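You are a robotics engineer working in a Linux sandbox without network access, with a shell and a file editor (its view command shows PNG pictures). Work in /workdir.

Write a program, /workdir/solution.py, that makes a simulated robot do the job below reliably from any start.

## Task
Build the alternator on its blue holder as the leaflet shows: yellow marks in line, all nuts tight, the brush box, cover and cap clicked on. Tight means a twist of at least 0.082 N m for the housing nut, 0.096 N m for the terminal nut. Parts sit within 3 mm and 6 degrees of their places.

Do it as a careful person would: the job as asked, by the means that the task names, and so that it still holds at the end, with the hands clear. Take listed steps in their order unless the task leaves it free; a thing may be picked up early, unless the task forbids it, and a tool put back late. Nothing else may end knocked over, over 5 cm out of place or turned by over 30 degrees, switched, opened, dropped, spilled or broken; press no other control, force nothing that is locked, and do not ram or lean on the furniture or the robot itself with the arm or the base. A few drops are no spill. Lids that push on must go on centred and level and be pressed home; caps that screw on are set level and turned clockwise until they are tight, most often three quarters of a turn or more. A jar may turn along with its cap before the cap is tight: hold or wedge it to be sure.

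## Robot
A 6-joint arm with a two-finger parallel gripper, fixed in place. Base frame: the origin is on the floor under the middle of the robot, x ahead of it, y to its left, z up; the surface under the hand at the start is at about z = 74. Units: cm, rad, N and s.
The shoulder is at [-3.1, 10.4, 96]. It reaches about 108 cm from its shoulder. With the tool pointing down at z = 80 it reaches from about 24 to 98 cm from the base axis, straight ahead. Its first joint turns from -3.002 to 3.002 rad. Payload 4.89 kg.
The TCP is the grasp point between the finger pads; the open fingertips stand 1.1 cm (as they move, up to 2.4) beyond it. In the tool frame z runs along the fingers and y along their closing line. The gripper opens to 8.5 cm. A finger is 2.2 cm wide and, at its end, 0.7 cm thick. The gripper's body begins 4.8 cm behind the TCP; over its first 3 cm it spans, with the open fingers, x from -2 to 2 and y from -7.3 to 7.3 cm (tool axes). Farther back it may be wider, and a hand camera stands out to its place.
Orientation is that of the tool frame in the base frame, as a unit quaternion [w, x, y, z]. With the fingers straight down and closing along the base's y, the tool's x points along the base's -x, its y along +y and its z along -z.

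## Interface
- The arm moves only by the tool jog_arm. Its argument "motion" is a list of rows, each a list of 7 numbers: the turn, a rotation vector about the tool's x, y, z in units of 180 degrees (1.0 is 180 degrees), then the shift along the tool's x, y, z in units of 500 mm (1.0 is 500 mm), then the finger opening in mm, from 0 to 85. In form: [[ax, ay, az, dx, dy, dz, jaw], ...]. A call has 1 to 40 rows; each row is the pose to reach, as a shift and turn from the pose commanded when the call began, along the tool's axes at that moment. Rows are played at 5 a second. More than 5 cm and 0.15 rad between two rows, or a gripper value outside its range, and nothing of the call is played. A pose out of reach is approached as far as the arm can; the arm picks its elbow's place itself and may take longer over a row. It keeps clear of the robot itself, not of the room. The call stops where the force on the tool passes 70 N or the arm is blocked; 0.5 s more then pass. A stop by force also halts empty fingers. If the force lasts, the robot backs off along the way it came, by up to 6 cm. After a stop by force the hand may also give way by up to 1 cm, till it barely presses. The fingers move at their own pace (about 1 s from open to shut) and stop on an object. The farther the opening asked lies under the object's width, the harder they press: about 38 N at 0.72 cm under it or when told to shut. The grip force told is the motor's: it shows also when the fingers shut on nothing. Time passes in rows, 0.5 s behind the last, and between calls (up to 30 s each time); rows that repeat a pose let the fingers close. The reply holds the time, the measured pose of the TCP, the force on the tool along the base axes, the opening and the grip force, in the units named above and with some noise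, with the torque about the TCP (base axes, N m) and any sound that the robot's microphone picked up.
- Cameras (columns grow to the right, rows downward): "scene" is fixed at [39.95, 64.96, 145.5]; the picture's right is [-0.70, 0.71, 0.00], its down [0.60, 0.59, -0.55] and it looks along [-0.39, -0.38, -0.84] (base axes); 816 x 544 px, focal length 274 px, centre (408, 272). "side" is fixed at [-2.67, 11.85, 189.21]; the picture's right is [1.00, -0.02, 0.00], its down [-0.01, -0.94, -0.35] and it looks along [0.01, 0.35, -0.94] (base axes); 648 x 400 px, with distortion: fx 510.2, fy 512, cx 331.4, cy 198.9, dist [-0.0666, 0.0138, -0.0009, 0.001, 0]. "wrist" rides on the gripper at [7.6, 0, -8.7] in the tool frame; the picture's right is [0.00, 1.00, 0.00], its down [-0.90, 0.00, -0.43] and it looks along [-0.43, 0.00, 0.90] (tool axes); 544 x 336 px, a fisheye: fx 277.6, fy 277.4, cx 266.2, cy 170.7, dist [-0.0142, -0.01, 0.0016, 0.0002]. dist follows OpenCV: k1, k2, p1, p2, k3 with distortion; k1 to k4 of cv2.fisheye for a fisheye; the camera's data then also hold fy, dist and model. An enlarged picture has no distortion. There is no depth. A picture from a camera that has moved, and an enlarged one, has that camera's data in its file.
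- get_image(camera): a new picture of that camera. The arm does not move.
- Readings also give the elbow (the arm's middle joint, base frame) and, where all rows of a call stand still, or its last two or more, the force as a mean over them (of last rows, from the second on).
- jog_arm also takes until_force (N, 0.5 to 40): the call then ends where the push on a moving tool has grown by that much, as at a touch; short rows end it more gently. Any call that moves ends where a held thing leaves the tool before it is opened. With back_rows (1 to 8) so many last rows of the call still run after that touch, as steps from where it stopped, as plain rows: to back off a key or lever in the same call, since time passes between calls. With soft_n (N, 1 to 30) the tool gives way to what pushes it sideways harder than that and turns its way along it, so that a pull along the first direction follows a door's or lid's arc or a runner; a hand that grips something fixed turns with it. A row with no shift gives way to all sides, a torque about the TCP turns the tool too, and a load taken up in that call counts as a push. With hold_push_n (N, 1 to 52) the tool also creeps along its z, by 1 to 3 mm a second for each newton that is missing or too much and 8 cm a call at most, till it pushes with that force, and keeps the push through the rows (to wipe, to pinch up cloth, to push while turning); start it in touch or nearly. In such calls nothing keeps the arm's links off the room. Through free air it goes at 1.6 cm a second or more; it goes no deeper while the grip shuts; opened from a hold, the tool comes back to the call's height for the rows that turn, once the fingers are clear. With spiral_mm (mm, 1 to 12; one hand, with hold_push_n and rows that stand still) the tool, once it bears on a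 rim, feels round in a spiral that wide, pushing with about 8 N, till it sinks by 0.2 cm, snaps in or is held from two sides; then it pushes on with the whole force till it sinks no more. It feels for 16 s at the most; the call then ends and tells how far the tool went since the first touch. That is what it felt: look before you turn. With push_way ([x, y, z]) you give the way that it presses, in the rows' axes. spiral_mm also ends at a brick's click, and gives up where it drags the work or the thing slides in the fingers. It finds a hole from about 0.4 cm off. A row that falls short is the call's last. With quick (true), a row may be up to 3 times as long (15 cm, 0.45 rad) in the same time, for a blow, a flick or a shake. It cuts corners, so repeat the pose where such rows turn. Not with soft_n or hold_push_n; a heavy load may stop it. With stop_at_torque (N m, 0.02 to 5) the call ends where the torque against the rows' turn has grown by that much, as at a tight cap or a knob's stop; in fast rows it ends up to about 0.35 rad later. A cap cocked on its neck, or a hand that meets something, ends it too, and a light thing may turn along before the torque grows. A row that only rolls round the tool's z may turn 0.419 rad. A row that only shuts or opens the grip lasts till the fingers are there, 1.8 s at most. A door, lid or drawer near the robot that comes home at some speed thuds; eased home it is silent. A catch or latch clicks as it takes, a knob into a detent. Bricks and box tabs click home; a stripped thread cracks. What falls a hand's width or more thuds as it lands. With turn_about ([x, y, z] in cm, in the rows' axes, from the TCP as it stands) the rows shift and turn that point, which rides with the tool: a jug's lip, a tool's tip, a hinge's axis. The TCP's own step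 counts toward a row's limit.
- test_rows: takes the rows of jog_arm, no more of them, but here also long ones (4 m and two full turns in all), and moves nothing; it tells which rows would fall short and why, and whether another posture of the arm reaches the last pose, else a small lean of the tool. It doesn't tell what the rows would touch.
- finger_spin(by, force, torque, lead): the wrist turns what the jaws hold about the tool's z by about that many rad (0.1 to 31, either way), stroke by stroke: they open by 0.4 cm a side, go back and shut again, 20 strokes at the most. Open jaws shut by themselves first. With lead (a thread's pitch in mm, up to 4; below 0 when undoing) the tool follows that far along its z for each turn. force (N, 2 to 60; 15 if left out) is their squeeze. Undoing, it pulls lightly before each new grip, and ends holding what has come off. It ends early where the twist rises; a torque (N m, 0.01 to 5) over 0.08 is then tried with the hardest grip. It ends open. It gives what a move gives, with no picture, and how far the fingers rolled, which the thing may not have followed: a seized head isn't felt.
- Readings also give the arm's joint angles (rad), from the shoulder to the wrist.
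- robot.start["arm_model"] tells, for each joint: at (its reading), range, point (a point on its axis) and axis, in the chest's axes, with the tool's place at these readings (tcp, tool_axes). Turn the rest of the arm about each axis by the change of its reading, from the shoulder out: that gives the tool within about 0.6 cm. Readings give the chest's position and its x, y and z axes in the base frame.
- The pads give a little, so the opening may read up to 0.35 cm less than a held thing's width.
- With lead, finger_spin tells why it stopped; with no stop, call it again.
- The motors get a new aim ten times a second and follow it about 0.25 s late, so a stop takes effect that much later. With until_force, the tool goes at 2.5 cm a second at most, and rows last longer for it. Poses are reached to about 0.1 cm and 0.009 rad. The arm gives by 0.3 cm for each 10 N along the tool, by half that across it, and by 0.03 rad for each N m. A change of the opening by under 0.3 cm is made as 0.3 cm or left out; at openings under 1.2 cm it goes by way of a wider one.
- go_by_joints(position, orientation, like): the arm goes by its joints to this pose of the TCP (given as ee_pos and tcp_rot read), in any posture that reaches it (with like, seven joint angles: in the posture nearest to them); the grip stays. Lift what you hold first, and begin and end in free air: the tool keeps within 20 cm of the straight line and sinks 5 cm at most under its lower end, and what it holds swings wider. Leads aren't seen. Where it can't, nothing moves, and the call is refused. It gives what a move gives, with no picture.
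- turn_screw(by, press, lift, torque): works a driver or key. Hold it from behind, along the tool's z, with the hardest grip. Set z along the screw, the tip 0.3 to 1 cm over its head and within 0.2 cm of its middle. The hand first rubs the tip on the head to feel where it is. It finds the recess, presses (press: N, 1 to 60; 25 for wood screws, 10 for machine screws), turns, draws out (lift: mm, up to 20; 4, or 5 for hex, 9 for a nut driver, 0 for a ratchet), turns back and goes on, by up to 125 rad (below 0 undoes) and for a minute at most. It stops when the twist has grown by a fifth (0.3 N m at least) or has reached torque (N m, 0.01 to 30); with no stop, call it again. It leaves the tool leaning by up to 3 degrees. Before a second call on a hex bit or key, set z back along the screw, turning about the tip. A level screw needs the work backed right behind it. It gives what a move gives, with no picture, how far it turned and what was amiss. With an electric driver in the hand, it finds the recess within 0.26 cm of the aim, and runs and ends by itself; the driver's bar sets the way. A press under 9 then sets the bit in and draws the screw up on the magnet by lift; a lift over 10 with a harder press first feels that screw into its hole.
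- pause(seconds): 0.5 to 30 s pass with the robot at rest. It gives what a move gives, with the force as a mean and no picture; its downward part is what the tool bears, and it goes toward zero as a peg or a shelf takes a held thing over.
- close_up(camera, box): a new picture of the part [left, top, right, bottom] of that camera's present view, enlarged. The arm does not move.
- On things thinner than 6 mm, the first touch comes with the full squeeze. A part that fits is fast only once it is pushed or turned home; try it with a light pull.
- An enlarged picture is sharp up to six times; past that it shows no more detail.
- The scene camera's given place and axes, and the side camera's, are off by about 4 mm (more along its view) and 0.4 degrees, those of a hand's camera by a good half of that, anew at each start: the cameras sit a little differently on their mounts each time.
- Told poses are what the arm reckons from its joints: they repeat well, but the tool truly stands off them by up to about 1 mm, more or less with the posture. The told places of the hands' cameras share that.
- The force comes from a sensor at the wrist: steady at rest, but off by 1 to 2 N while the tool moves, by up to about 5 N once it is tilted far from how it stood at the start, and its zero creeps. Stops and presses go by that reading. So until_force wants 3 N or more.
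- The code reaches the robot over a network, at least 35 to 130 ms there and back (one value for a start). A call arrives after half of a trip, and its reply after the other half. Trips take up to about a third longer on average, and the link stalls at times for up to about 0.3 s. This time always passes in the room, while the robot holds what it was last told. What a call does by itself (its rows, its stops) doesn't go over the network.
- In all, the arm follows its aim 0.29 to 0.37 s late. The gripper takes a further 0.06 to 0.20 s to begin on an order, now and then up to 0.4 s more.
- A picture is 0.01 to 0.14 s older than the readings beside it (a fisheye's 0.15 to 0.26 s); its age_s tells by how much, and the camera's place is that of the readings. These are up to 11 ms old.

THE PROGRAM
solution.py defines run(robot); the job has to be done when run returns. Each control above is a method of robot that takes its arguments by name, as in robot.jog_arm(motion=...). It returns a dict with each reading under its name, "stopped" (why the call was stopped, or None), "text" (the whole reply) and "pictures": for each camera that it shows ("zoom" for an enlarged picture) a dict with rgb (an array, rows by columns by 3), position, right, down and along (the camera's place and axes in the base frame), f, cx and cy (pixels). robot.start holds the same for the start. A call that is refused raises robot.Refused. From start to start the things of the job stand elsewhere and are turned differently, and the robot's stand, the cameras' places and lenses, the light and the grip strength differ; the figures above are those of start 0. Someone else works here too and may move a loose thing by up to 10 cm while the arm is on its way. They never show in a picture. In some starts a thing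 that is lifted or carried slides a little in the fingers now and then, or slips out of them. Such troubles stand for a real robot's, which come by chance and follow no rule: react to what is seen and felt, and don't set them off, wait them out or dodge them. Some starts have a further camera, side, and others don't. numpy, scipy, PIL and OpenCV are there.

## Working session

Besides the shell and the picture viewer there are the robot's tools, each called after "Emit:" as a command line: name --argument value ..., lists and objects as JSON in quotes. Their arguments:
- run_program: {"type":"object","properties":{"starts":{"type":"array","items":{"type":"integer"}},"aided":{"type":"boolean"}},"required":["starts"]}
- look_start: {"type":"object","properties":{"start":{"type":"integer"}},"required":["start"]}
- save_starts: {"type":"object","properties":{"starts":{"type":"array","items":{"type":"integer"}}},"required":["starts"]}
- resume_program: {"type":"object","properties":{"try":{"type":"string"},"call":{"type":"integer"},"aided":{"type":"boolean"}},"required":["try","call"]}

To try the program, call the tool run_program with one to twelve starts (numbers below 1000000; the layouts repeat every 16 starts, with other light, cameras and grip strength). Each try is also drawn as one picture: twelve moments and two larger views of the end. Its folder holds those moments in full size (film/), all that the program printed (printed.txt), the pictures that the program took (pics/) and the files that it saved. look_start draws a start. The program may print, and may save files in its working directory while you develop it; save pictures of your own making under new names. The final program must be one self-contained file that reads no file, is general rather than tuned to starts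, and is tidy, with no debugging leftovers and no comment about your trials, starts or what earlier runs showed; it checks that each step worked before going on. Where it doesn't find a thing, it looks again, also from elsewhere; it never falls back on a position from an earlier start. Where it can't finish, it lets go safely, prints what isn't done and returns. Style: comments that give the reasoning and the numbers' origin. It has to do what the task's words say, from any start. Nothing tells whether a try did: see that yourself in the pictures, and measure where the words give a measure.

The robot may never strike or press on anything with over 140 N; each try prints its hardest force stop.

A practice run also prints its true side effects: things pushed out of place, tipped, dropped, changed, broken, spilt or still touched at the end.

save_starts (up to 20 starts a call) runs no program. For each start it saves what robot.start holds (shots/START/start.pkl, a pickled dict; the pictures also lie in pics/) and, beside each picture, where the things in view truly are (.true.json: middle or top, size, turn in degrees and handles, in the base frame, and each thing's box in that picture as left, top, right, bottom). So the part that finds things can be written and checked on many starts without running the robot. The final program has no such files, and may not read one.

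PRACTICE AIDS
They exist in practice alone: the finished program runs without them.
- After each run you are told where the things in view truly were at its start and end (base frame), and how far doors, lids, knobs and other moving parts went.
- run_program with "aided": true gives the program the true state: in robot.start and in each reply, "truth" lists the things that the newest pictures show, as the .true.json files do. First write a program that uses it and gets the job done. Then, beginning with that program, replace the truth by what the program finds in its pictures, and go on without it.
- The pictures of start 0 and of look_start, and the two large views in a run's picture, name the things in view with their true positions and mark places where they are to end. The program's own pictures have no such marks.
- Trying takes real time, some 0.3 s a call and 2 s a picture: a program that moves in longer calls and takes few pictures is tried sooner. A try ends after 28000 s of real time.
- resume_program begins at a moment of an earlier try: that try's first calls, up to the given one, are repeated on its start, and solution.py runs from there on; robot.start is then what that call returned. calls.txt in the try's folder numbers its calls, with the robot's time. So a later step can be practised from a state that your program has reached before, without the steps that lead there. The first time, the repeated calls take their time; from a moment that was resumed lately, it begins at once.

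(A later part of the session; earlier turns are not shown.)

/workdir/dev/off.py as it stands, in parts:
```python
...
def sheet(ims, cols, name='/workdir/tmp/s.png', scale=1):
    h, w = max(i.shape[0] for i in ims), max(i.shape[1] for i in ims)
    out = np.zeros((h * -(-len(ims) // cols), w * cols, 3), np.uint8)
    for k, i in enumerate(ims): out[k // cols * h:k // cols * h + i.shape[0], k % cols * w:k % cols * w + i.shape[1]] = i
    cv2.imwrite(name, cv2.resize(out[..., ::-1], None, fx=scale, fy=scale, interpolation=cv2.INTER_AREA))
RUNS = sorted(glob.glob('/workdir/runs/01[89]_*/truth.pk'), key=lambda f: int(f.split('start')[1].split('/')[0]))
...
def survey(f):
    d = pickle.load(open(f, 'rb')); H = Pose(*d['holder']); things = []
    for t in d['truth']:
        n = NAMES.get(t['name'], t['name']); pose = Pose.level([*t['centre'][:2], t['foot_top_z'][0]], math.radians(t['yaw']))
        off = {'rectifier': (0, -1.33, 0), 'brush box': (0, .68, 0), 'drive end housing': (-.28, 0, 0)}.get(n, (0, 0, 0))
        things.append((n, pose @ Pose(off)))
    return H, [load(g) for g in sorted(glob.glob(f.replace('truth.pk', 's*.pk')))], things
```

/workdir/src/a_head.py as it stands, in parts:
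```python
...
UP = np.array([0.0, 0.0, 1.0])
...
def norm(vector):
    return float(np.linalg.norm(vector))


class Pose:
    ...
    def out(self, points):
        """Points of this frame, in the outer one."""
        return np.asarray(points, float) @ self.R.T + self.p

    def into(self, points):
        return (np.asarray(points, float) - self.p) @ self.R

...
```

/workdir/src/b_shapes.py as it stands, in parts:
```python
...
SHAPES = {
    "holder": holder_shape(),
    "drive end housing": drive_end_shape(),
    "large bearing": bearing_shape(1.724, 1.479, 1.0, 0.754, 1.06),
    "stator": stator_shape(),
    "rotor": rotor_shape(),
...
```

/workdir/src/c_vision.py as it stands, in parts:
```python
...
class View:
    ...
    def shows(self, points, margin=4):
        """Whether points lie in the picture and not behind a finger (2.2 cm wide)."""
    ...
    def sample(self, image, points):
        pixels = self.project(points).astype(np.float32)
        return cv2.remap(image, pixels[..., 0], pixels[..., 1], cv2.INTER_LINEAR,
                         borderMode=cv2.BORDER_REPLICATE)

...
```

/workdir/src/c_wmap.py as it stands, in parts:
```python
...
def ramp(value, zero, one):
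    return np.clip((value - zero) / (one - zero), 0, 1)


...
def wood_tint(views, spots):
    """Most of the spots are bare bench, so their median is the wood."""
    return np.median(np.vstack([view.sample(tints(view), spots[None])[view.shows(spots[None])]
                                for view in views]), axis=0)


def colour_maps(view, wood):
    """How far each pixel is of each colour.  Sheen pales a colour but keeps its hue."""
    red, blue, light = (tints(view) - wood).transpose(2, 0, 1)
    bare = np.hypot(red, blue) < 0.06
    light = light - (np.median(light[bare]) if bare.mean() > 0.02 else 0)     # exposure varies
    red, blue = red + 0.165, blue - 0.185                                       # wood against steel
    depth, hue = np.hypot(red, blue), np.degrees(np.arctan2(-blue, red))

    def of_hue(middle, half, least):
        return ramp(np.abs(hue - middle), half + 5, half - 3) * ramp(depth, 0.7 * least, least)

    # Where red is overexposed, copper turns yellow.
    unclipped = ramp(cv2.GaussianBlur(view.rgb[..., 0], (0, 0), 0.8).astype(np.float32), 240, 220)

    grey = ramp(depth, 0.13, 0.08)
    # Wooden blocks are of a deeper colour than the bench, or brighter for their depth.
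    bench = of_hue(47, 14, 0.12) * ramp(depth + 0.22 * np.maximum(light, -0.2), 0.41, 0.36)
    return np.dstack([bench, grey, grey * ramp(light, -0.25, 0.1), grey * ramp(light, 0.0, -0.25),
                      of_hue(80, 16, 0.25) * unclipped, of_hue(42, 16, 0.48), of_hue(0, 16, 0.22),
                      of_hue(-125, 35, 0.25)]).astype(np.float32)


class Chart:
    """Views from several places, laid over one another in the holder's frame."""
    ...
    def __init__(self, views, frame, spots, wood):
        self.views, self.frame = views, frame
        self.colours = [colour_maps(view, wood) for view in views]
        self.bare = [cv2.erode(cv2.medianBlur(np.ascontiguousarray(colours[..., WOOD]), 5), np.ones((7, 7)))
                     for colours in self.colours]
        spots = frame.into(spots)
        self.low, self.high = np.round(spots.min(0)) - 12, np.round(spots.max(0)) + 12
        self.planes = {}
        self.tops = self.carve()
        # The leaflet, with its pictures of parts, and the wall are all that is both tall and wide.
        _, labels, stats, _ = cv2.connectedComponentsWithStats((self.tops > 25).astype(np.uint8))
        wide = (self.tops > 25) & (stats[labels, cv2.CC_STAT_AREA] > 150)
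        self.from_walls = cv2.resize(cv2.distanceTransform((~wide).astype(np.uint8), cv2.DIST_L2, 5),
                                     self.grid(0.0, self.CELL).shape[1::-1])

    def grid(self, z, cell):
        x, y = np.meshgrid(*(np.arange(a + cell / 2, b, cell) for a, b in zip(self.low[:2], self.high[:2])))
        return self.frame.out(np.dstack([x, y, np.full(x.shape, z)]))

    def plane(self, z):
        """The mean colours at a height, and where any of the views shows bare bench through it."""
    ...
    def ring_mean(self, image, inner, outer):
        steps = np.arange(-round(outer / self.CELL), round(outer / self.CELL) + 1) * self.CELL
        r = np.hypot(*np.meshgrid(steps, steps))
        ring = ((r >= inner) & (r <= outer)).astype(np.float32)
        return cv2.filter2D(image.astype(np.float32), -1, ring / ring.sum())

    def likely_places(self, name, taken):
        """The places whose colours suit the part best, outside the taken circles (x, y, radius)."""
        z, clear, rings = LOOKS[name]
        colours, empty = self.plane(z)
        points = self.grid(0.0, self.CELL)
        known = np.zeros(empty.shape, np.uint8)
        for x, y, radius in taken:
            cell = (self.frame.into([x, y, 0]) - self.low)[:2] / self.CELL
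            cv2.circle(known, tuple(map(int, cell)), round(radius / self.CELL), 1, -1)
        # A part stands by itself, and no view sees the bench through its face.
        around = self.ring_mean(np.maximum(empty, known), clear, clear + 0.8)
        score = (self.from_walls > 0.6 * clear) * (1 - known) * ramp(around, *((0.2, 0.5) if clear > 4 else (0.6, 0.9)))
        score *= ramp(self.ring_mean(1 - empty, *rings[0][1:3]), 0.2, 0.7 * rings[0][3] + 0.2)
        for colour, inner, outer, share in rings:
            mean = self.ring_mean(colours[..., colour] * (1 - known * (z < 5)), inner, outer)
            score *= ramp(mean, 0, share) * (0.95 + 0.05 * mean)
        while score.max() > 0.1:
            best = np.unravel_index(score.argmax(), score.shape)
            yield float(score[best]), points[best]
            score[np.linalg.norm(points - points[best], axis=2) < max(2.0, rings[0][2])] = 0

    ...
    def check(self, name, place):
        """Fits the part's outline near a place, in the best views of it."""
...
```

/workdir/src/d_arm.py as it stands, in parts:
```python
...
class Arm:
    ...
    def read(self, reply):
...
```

```bash
cd /workdir && python3 - <<'EOF'
s=open('src/c_wmap.py').read()
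s=s.replace('''    grey = ramp(depth, 0.13, 0.08)
''','''    # Seen from straight above, copper gleams in the wood's own colour, but brighter than its grain gets.
    coarse = np.clip(128 + 80 * light[::4, ::4], 0, 255).astype(np.uint8)
    around = cv2.resize(cv2.medianBlur(coarse, 15), light.shape[::-1]) / 80 - 1.6
    gleam = ramp(light - around, 0.12, 0.2) * of_hue(47, 16, 0.12)
    grey = ramp(depth, 0.13, 0.08)
''')
s=s.replace('''    return np.dstack([bench, grey,''','''    return np.dstack([bench * (1 - gleam), grey,''')
s=s.replace('''of_hue(42, 16, 0.48), of_hue(0, 16, 0.22),
                      of_hue(-125, 35, 0.25)]''','''np.maximum(of_hue(42, 16, 0.48), 0.5 * gleam),
                      of_hue(0, 16, 0.22), of_hue(-125, 35, 0.25)]''')
open('src/c_wmap.py','w').write(s)
EOF
time python3 tmp/t3.py
```

```text
0 hous [(0.91, 0.75, 'housin')]
0 term [(0.98, 0.86, array([17., -3.]))]
1 hous [(0.99, 0.58, 'housin')]
1 term [(0.99, 0.81, array([26.,  6.]))]
2 hous [(0.99, 0.72, 'housin')]
2 term [(1.0, 0.83, array([45., 12.]))]
3 hous [(0.82, 0.83, 'housin')]
3 term [(0.97, 0.93, array([ 24., -16.]))]
20 hous [(0.98, 0.72, 'housin')]
20 term [(0.97, 0.86, array([ -2., -11.]))]
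21 hous [(0.99, 0.73, 'housin')]
21 term [(1.0, 0.93, array([23., 12.]))]
22 hous [(0.98, 0.68, 'housin')]
22 term [(0.99, 0.79, array([24., -1.]))]
23 hous [(0.93, 0.77, 'housin'), (0.81, 0.38, array([45., 20.]))]
23 term [(0.99, 0.96, array([25.,  4.]))]
25 hous [(1.0, 0.68, 'housin')]
25 term [(1.0, 0.76, array([ 40., -12.]))]
26 hous [(0.98, 0.67, 'housin')]
26 term [(0.97, 0.96, array([-0., -8.]))]
27 hous [(0.85, 0.72, 'housin')]
27 term [(0.98, 0.86, 'termin')]
28 hous [(0.69, 0.78, 'housin')]
28 term [(1.0, 0.74, array([39.,  4.])), (0.98, 0.46, array([-47.,  18.])), (0.97, 0.35, array([-41.,  21.]))]
29 hous [(1.0, 0.65, 'housin')]
29 term [(0.98, 0.81, array([31., -8.])), (0.96, 0.45, array([-37.,  23.]))]
30 hous [(1.0, 0.54, 'housin')]
30 term [(1.0, 0.8, array([ 42., -12.])), (0.97, 0.57, array([-15.,   6.])), (0.97, 0.37, array([-35.,  16.]))]
31 hous [(1.0, 0.65, 'housin')]
31 term [(0.97, 0.86, array([  2., -21.])), (0.97, 0.37, array([-30.,  24.]))]
real	2m15.273s
user	2m17.200s
sys	0m1.605s
```

View /workdir/tmp/s.png

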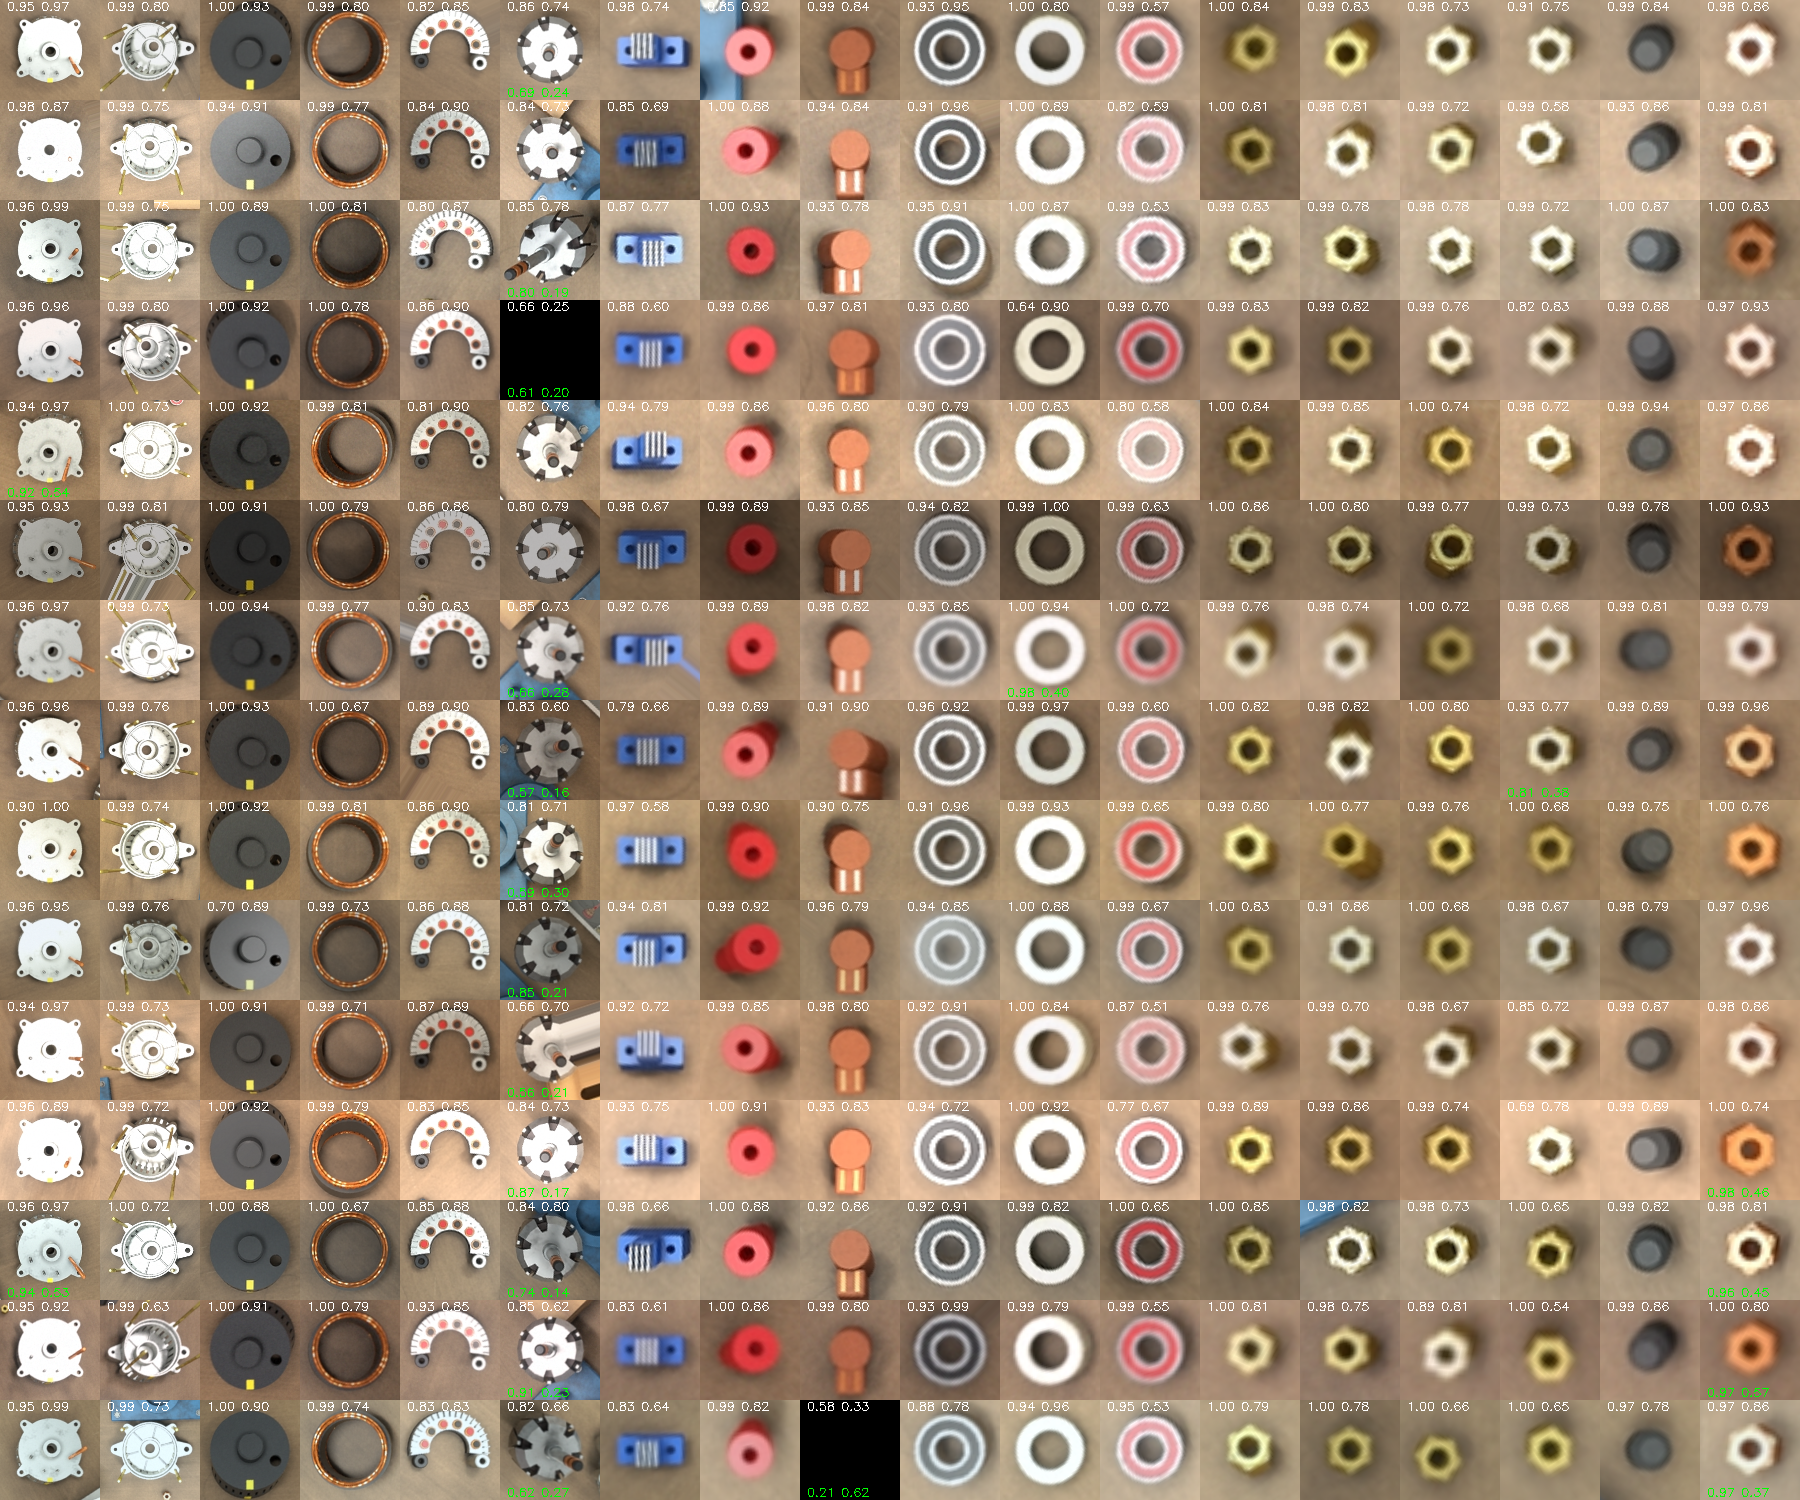

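```bash
cd /workdir && cat > tmp/t7.py <<'EOF'
exec(open('/workdir/dev/off.py').read())
ims=[]
for tag,name in ((3,'rotor'),(31,'brush box')):
    f=[r for r in RUNS if f'start{tag}/' in r][0]
    H,vs,things=survey(f)
    spots=H.out([(x,y,0) for x in np.arange(-45,46,3) for y in np.arange(-28,31,3)])
    c=Chart(vs,H,spots,wood_tint(vs,spots))
    p=[p for n,p in things if n==name][0]
    cell=tuple(((H.into(p.p)-c.low)[:2]/c.CELL).astype(int)[::-1])
    z,clear,rings=LOOKS[name]; col,empty=c.plane(z)
    print(name,H.into(p.p),'walls',c.from_walls[cell],'around',c.ring_mean(empty,clear,clear+.8)[cell],'solid',c.ring_mean(1-empty,*rings[0][1:3])[cell],[c.ring_mean(col[...,k],a,b)[cell] for k,a,b,s in rings], c.check(name,p.p*[1,1,0]+74*UP)[0])
    crop=lambda im:cv2.resize(np.pad(im,[(60,60),(60,60)]+[(0,0)]*(im.ndim-2))[cell[0]:cell[0]+120,cell[1]:cell[1]+120][::-1],(360,360),interpolation=0)
    g=lambda im:np.dstack([(np.clip(im,0,1)*255).astype(np.uint8)]*3)
    v=min([v for v in vs if v.shows(p.p+SHAPES[name].points).mean()>.85],key=lambda v:norm((v.camera.p-p.p)[:2]))
    ims+=[crop(v.sample(v.rgb,c.grid(z,.2))),crop(g(empty)),crop(g(col[...,rings[0][0]])),crop(g(c.from_walls/8)),crop(g(cv2.resize(c.tops,empty.shape[::-1],interpolation=0)/28))]
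sheet(ims,5)
EOF
python3 tmp/t7.py
```

```text
rotor [-13.98   7.51   0.28] walls 2.11814 around 0.8564057 solid 0.9987008 [np.float32(0.8468816), np.float32(0.16873941)] 0.6931985020637512
brush box [23.92 32.96  0.16] walls 3.6 around 0.59577656 solid 0.9792874 [np.float32(0.49006936)] 0.559686154127121
```

View /workdir/tmp/s.png

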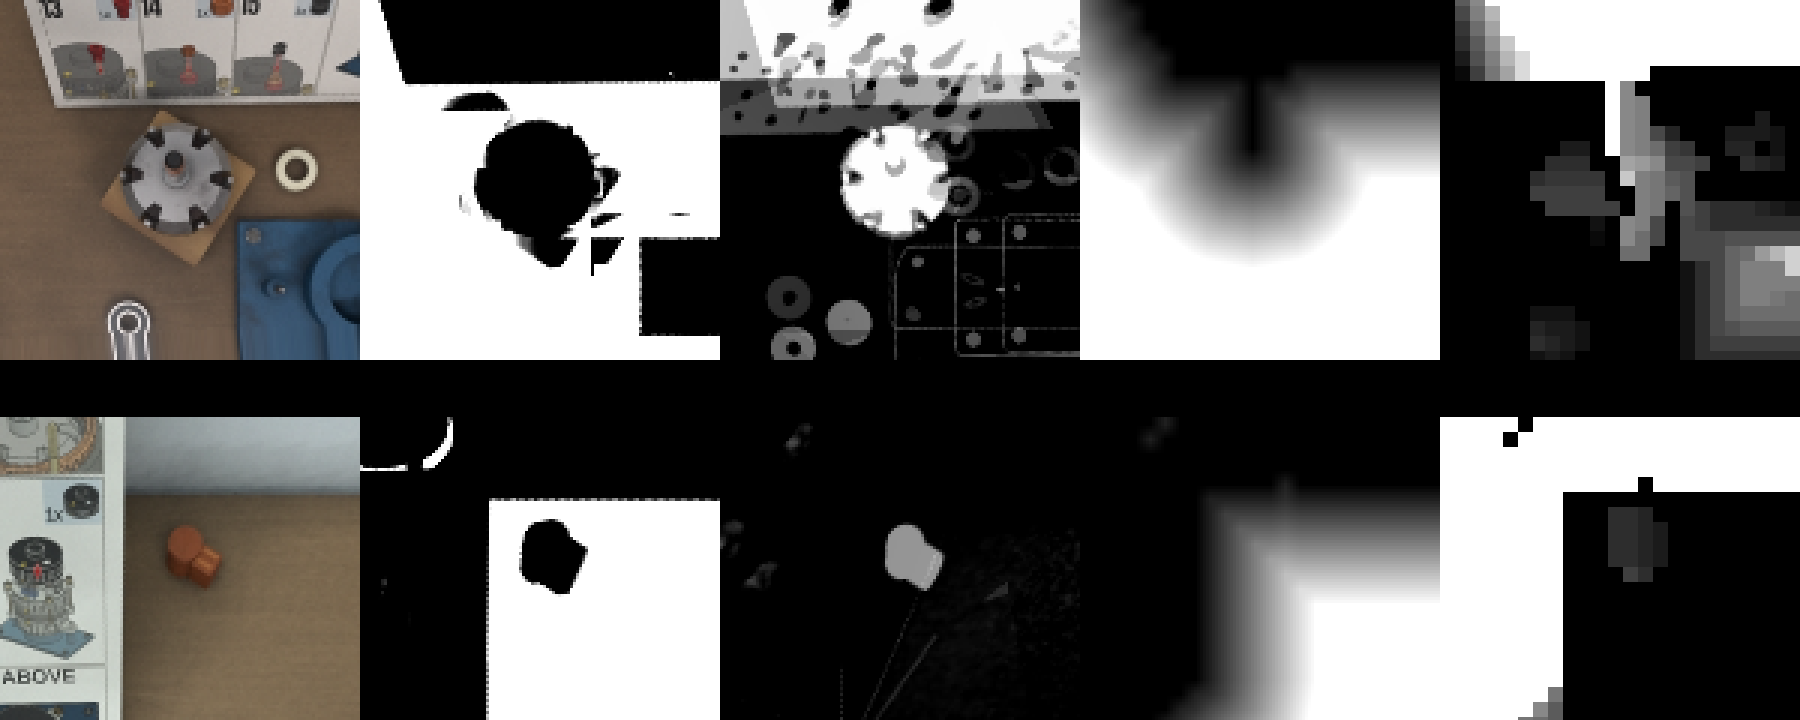

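```bash
cd /workdir && python3 - <<'EOF'
s=open('src/c_wmap.py').read()
s=s.replace('''        _, labels, stats, _ = cv2.connectedComponentsWithStats((self.tops > 25).astype(np.uint8))
        wide = (self.tops > 25) & (stats[labels, cv2.CC_STAT_AREA] > 150)
        self.from_walls = cv2.resize(cv2.distanceTransform((~wide).astype(np.uint8), cv2.DIST_L2, 5),
''','''        tall = cv2.morphologyEx((self.tops > 25).astype(np.uint8), cv2.MORPH_OPEN, np.ones((3, 3)))
        _, labels, stats, _ = cv2.connectedComponentsWithStats(tall)
        wide = (tall > 0) & (stats[labels, cv2.CC_STAT_AREA] > 150)
        self.from_walls = cv2.resize(cv2.distanceTransform((~wide).astype(np.uint8), cv2.DIST_L2, 5),
''')
s=s.replace("around = self.ring_mean(np.maximum(empty, known), clear, clear + 0.8)","around = self.ring_mean(np.maximum(empty, known | (self.from_walls < 1.5)), clear, clear + 0.8)")
open('src/c_wmap.py','w').write(s)
EOF
(python3 tmp/t3.py > tmp/t3.log 2>&1 &) ; cat runs/016_start0/printed.txt | head -40; python3 dev/tr.py 016_start0 195 225 | cut -c1-260; cat dev/tr.py
```

```text
[192 339s] look housing nut [17.013 33.125 74.129] -0.07 tilt 0.000 sup 0.91 
[196 345s] gripped housing nut 1.19 [ 0.08 -0.29  0.06] [0.037 0.025 0.011]
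[197 345s] grip housing nut [17.029 33.221 74.087] -0.075 tilt 0.000 sup 0.94 d=[0.041 0.088 0.042] r=[ 0.    -0.     0.006]
[202 351s] hand housing nut [-2.154 52.943 89.149] 0.526 tilt 0.003 sup 0.89 d=[0. 0. 0.] r=[0. 0. 0.]
[203 352s] over depth 2.150 tips 14.424 F [ 0.2  0.1 -0.4] T [-0.01  0.    0.01] w 1.19 
[204 353s] CHECKPOINT nutover
[205 356s] down depth 0.730 tips 13.004 F [-2.5  2.3  0.1] T [0.07 0.05 0.04] w 1.19 stopped in row 12: the force on the tool changed by as much 
[206 358s] pressed depth 0.730 tips 13.004 F [-4.56 -0.9   5.37] T [0.02 0.08 0.03] w 1.19 
   TEXT ['finger_force: 26.7']
[208 385s] spin depth 0.590 tips 12.878 F [-0.2   0.4  -0.47] T [-0.03 -0.07  0.02] w 1.91 
   TEXT ['finger_force: 0.1', 'fingers rolled: 6.283', 'strokes: 3']
1.454
[210 413s] spin depth 0.461 tips 12.748 F [-0.11  0.31 -0.48] T [-0.03 -0.05  0.02] w 1.91 
   TEXT ['finger_force: 0.0', 'fingers rolled: 6.283', 'strokes: 3']
1.443
[212 441s] spin depth 0.341 tips 12.628 F [-0.36  0.02 -0.27] T [-0.01 -0.05  0.02] w 1.91 
   TEXT ['finger_force: 0.0', 'fingers rolled: 6.283', 'strokes: 3']
1.445
[214 470s] spin depth 0.241 tips 12.528 F [-0.17  0.33 -0.5 ] T [-0.05 -0.04  0.03] w 1.91 
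   TEXT ['finger_force: 0.1', 'fingers rolled: 6.283', 'strokes: 3']
1.436
[216 498s] spin depth 0.172 tips 12.458 F [-0.07 -0.16 -0.44] T [ 0.01 -0.03  0.03] w 1.91 
   TEXT ['finger_force: 0.0', 'fingers rolled: 6.283', 'strokes: 3']
1.438
[218 526s] spin depth 0.083 tips 12.368 F [-0.28 -0.3  -0.37] T [ 0.07 -0.04  0.04] w 1.91 
   TEXT ['finger_force: 0.0', 'fingers rolled: 6.283', 'strokes: 3']
1.429
[220 550s] spin depth 0.050 tips 12.338 F [-0.11 -0.03 -0.3 ] T [ 0.04 -0.03  0.  ] w 1.91 the twist at the wrist rose to the torque asked for
   TEXT ['finger_force: 0.1', 'fingers rolled: 1.169', 'strokes: 3', 'stopped: the twist at the wrist rose to the torque asked for']
-0.297
195 jog_arm {'motion': 6, 'until_force': 6.0} 343.2 [17.05, 33.15, 76.83] F [0.2, -0.2, 0.0] T [0.03, 0.0, 0.02] w 2.2 j7 1.449 
196 jog_arm {'motion': 2} 344.7 [17.05, 33.15, 76.84] F [0.08, -0.29, 0.06] T [0.05, 0.0, 0.02] w 1.19 j7 1.449 
197 close_up {'camera': 'wrist', 'box': [220, 171, 310, 262]} None None F None T None w None j7 0 
198 jog_arm {'motion': 3} 346.1 [17.02, 33.14, 78.8] F [0.2, 0.2, -0.8] T [-0.03, 0.02, 0.0] w 1.19 j7 1.449 
199 test_rows {'motion': 13} None None F None T None w None j7 0 every row is in reach
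200 jog_arm {'motion': 14} 349.7 [-2.09, 52.9, 91.92] F [-0.2, -0.8, -0.7] T [0.12, -0.04, 0.02] w 1.19 j7 1.461 
201 pause {'seconds': 0.5} 350.8 [-2.08, 52.9, 91.92] F [-0.12, -0.69, -0.73] T [0.12, -0.01, 0.03] w 1.19 j7 1.461 
202 close_up {'camera': 'wrist', 'box': [221, 170, 312, 261]} None None F None T None w None j7 0 
203 jog_arm {'motion': 2} 352.0 [-2.16, 52.85, 90.94] F [0.2, 0.1, -0.4] T [-0.01, 0.0, 0.01] w 1.19 j7 1.463 
204 pause {'seconds': 0.5} 353.1 [-2.16, 52.84, 90.95] F [0.14, -0.07, -0.38] T [0.02, 0.0, 0.01] w 1.19 j7 1.463 
205 jog_arm {'motion': 15, 'until_force': 5} 356.1 [-2.26, 52.85, 89.52] F [-2.5, 2.3, 0.1] T [0.07, 0.05, 0.04] w 1.19 j7 1.463 stopped in row 12: the force on the tool changed by as much as was asked; the commanded pose now lies on the row's line, as far alo
206 jog_arm {'motion': 6, 'hold_push_n': 6} 357.9 [-2.26, 52.86, 89.52] F [-4.56, -0.9, 5.37] T [0.02, 0.08, 0.03] w 1.19 j7 1.463 
207 close_up {'camera': 'wrist', 'box': [221, 169, 311, 260]} None None F None T None w None j7 0 
208 finger_spin {'by': 6.28, 'lead': 1.0, 'torque': 0.11} 385.3 [-2.29, 52.86, 89.38] F [-0.2, 0.4, -0.47] T [-0.03, -0.07, 0.02] w 1.91 j7 1.454 fingers rolled: 6.283 | strokes: 3
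209 close_up {'camera': 'wrist', 'box': [221, 171, 312, 262]} None None F None T None w None j7 0 
210 finger_spin {'by': 6.28, 'lead': 1.0, 'torque': 0.11} 413.3 [-2.22, 52.86, 89.25] F [-0.11, 0.31, -0.48] T [-0.03, -0.05, 0.02] w 1.91 j7 1.443 fingers rolled: 6.283 | strokes: 3
211 close_up {'camera': 'wrist', 'box': [221, 172, 312, 262]} None None F None T None w None j7 0 
212 finger_spin {'by': 6.28, 'lead': 1.0, 'torque': 0.11} 441.4 [-2.28, 52.88, 89.13] F [-0.36, 0.02, -0.27] T [-0.01, -0.05, 0.02] w 1.91 j7 1.445 fingers rolled: 6.283 | strokes: 3
213 close_up {'camera': 'wrist', 'box': [220, 174, 311, 265]} None None F None T None w None j7 0 
214 finger_spin {'by': 6.28, 'lead': 1.0, 'torque': 0.11} 470.0 [-2.25, 52.85, 89.03] F [-0.17, 0.33, -0.5] T [-0.05, -0.04, 0.03] w 1.91 j7 1.436 fingers rolled: 6.283 | strokes: 3
215 close_up {'camera': 'wrist', 'box': [221, 175, 312, 266]} None None F None T None w None j7 0 
216 finger_spin {'by': 6.28, 'lead': 1.0, 'torque': 0.11} 498.0 [-2.21, 52.86, 88.96] F [-0.07, -0.16, -0.44] T [0.01, -0.03, 0.03] w 1.91 j7 1.438 fingers rolled: 6.283 | strokes: 3
217 close_up {'camera': 'wrist', 'box': [221, 175, 311, 266]} None None F None T None w None j7 0 
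218 finger_spin {'by': 6.28, 'lead': 1.0, 'torque': 0.11} 525.6 [-2.3, 52.87, 88.87] F [-0.28, -0.3, -0.37] T [0.07, -0.04, 0.04] w 1.91 j7 1.429 fingers rolled: 6.283 | strokes: 3
219 close_up {'camera': 'wrist', 'box': [220, 178, 311, 269]} None None F None T None w None j7 0 
220 finger_spin {'by': 6.28, 'lead': 1.0, 'torque': 0.11} 549.5 [-2.29, 52.86, 88.84] F [-0.11, -0.03, -0.3] T [0.04, -0.03, 0.0] w 1.91 j7 -0.297 fingers rolled: 1.169 | strokes: 3 | stopped: the twist at the wrist rose to the torque asked for
221 close_up {'camera': 'wrist', 'box': [217, 175, 308, 266]} None None F None T None w None j7 0 
import pickle, sys, numpy as np
def trace(run):
    out = []
    with open(f'/workdir/runs/{run}/trace.pk', 'rb') as h:
        while True:
            try: out.append(pickle.load(h))
            except EOFError: return out
if __name__ == '__main__':
    lo, hi = int(sys.argv[2]), int(sys.argv[3])
    for n, name, kw, r in trace(sys.argv[1]):
        if lo <= n <= hi:
            extra = [l for l in r['text'].split('\n') if not l.startswith(("time", "ee_pos", "tcp_rot", "ft_force", "mean force", "wrist_torque", "grip_width", "finger_force", "joint", "elbow", "chest", "picture", "truth"))]
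            print(n, name, {k: (len(v) if k == 'motion' else v) for k, v in kw.items()}, r.get('time'), r.get('ee_pos'), 'F', r.get('mean force', r.get('ft_force')), 'T', r.get('wrist_torque'), 'w', r.get('grip_width'), 'j7', (r.get('joint angles') or [0])[-1], ' | '.join(extra)[:300] if name != 'close_up' else '')
```

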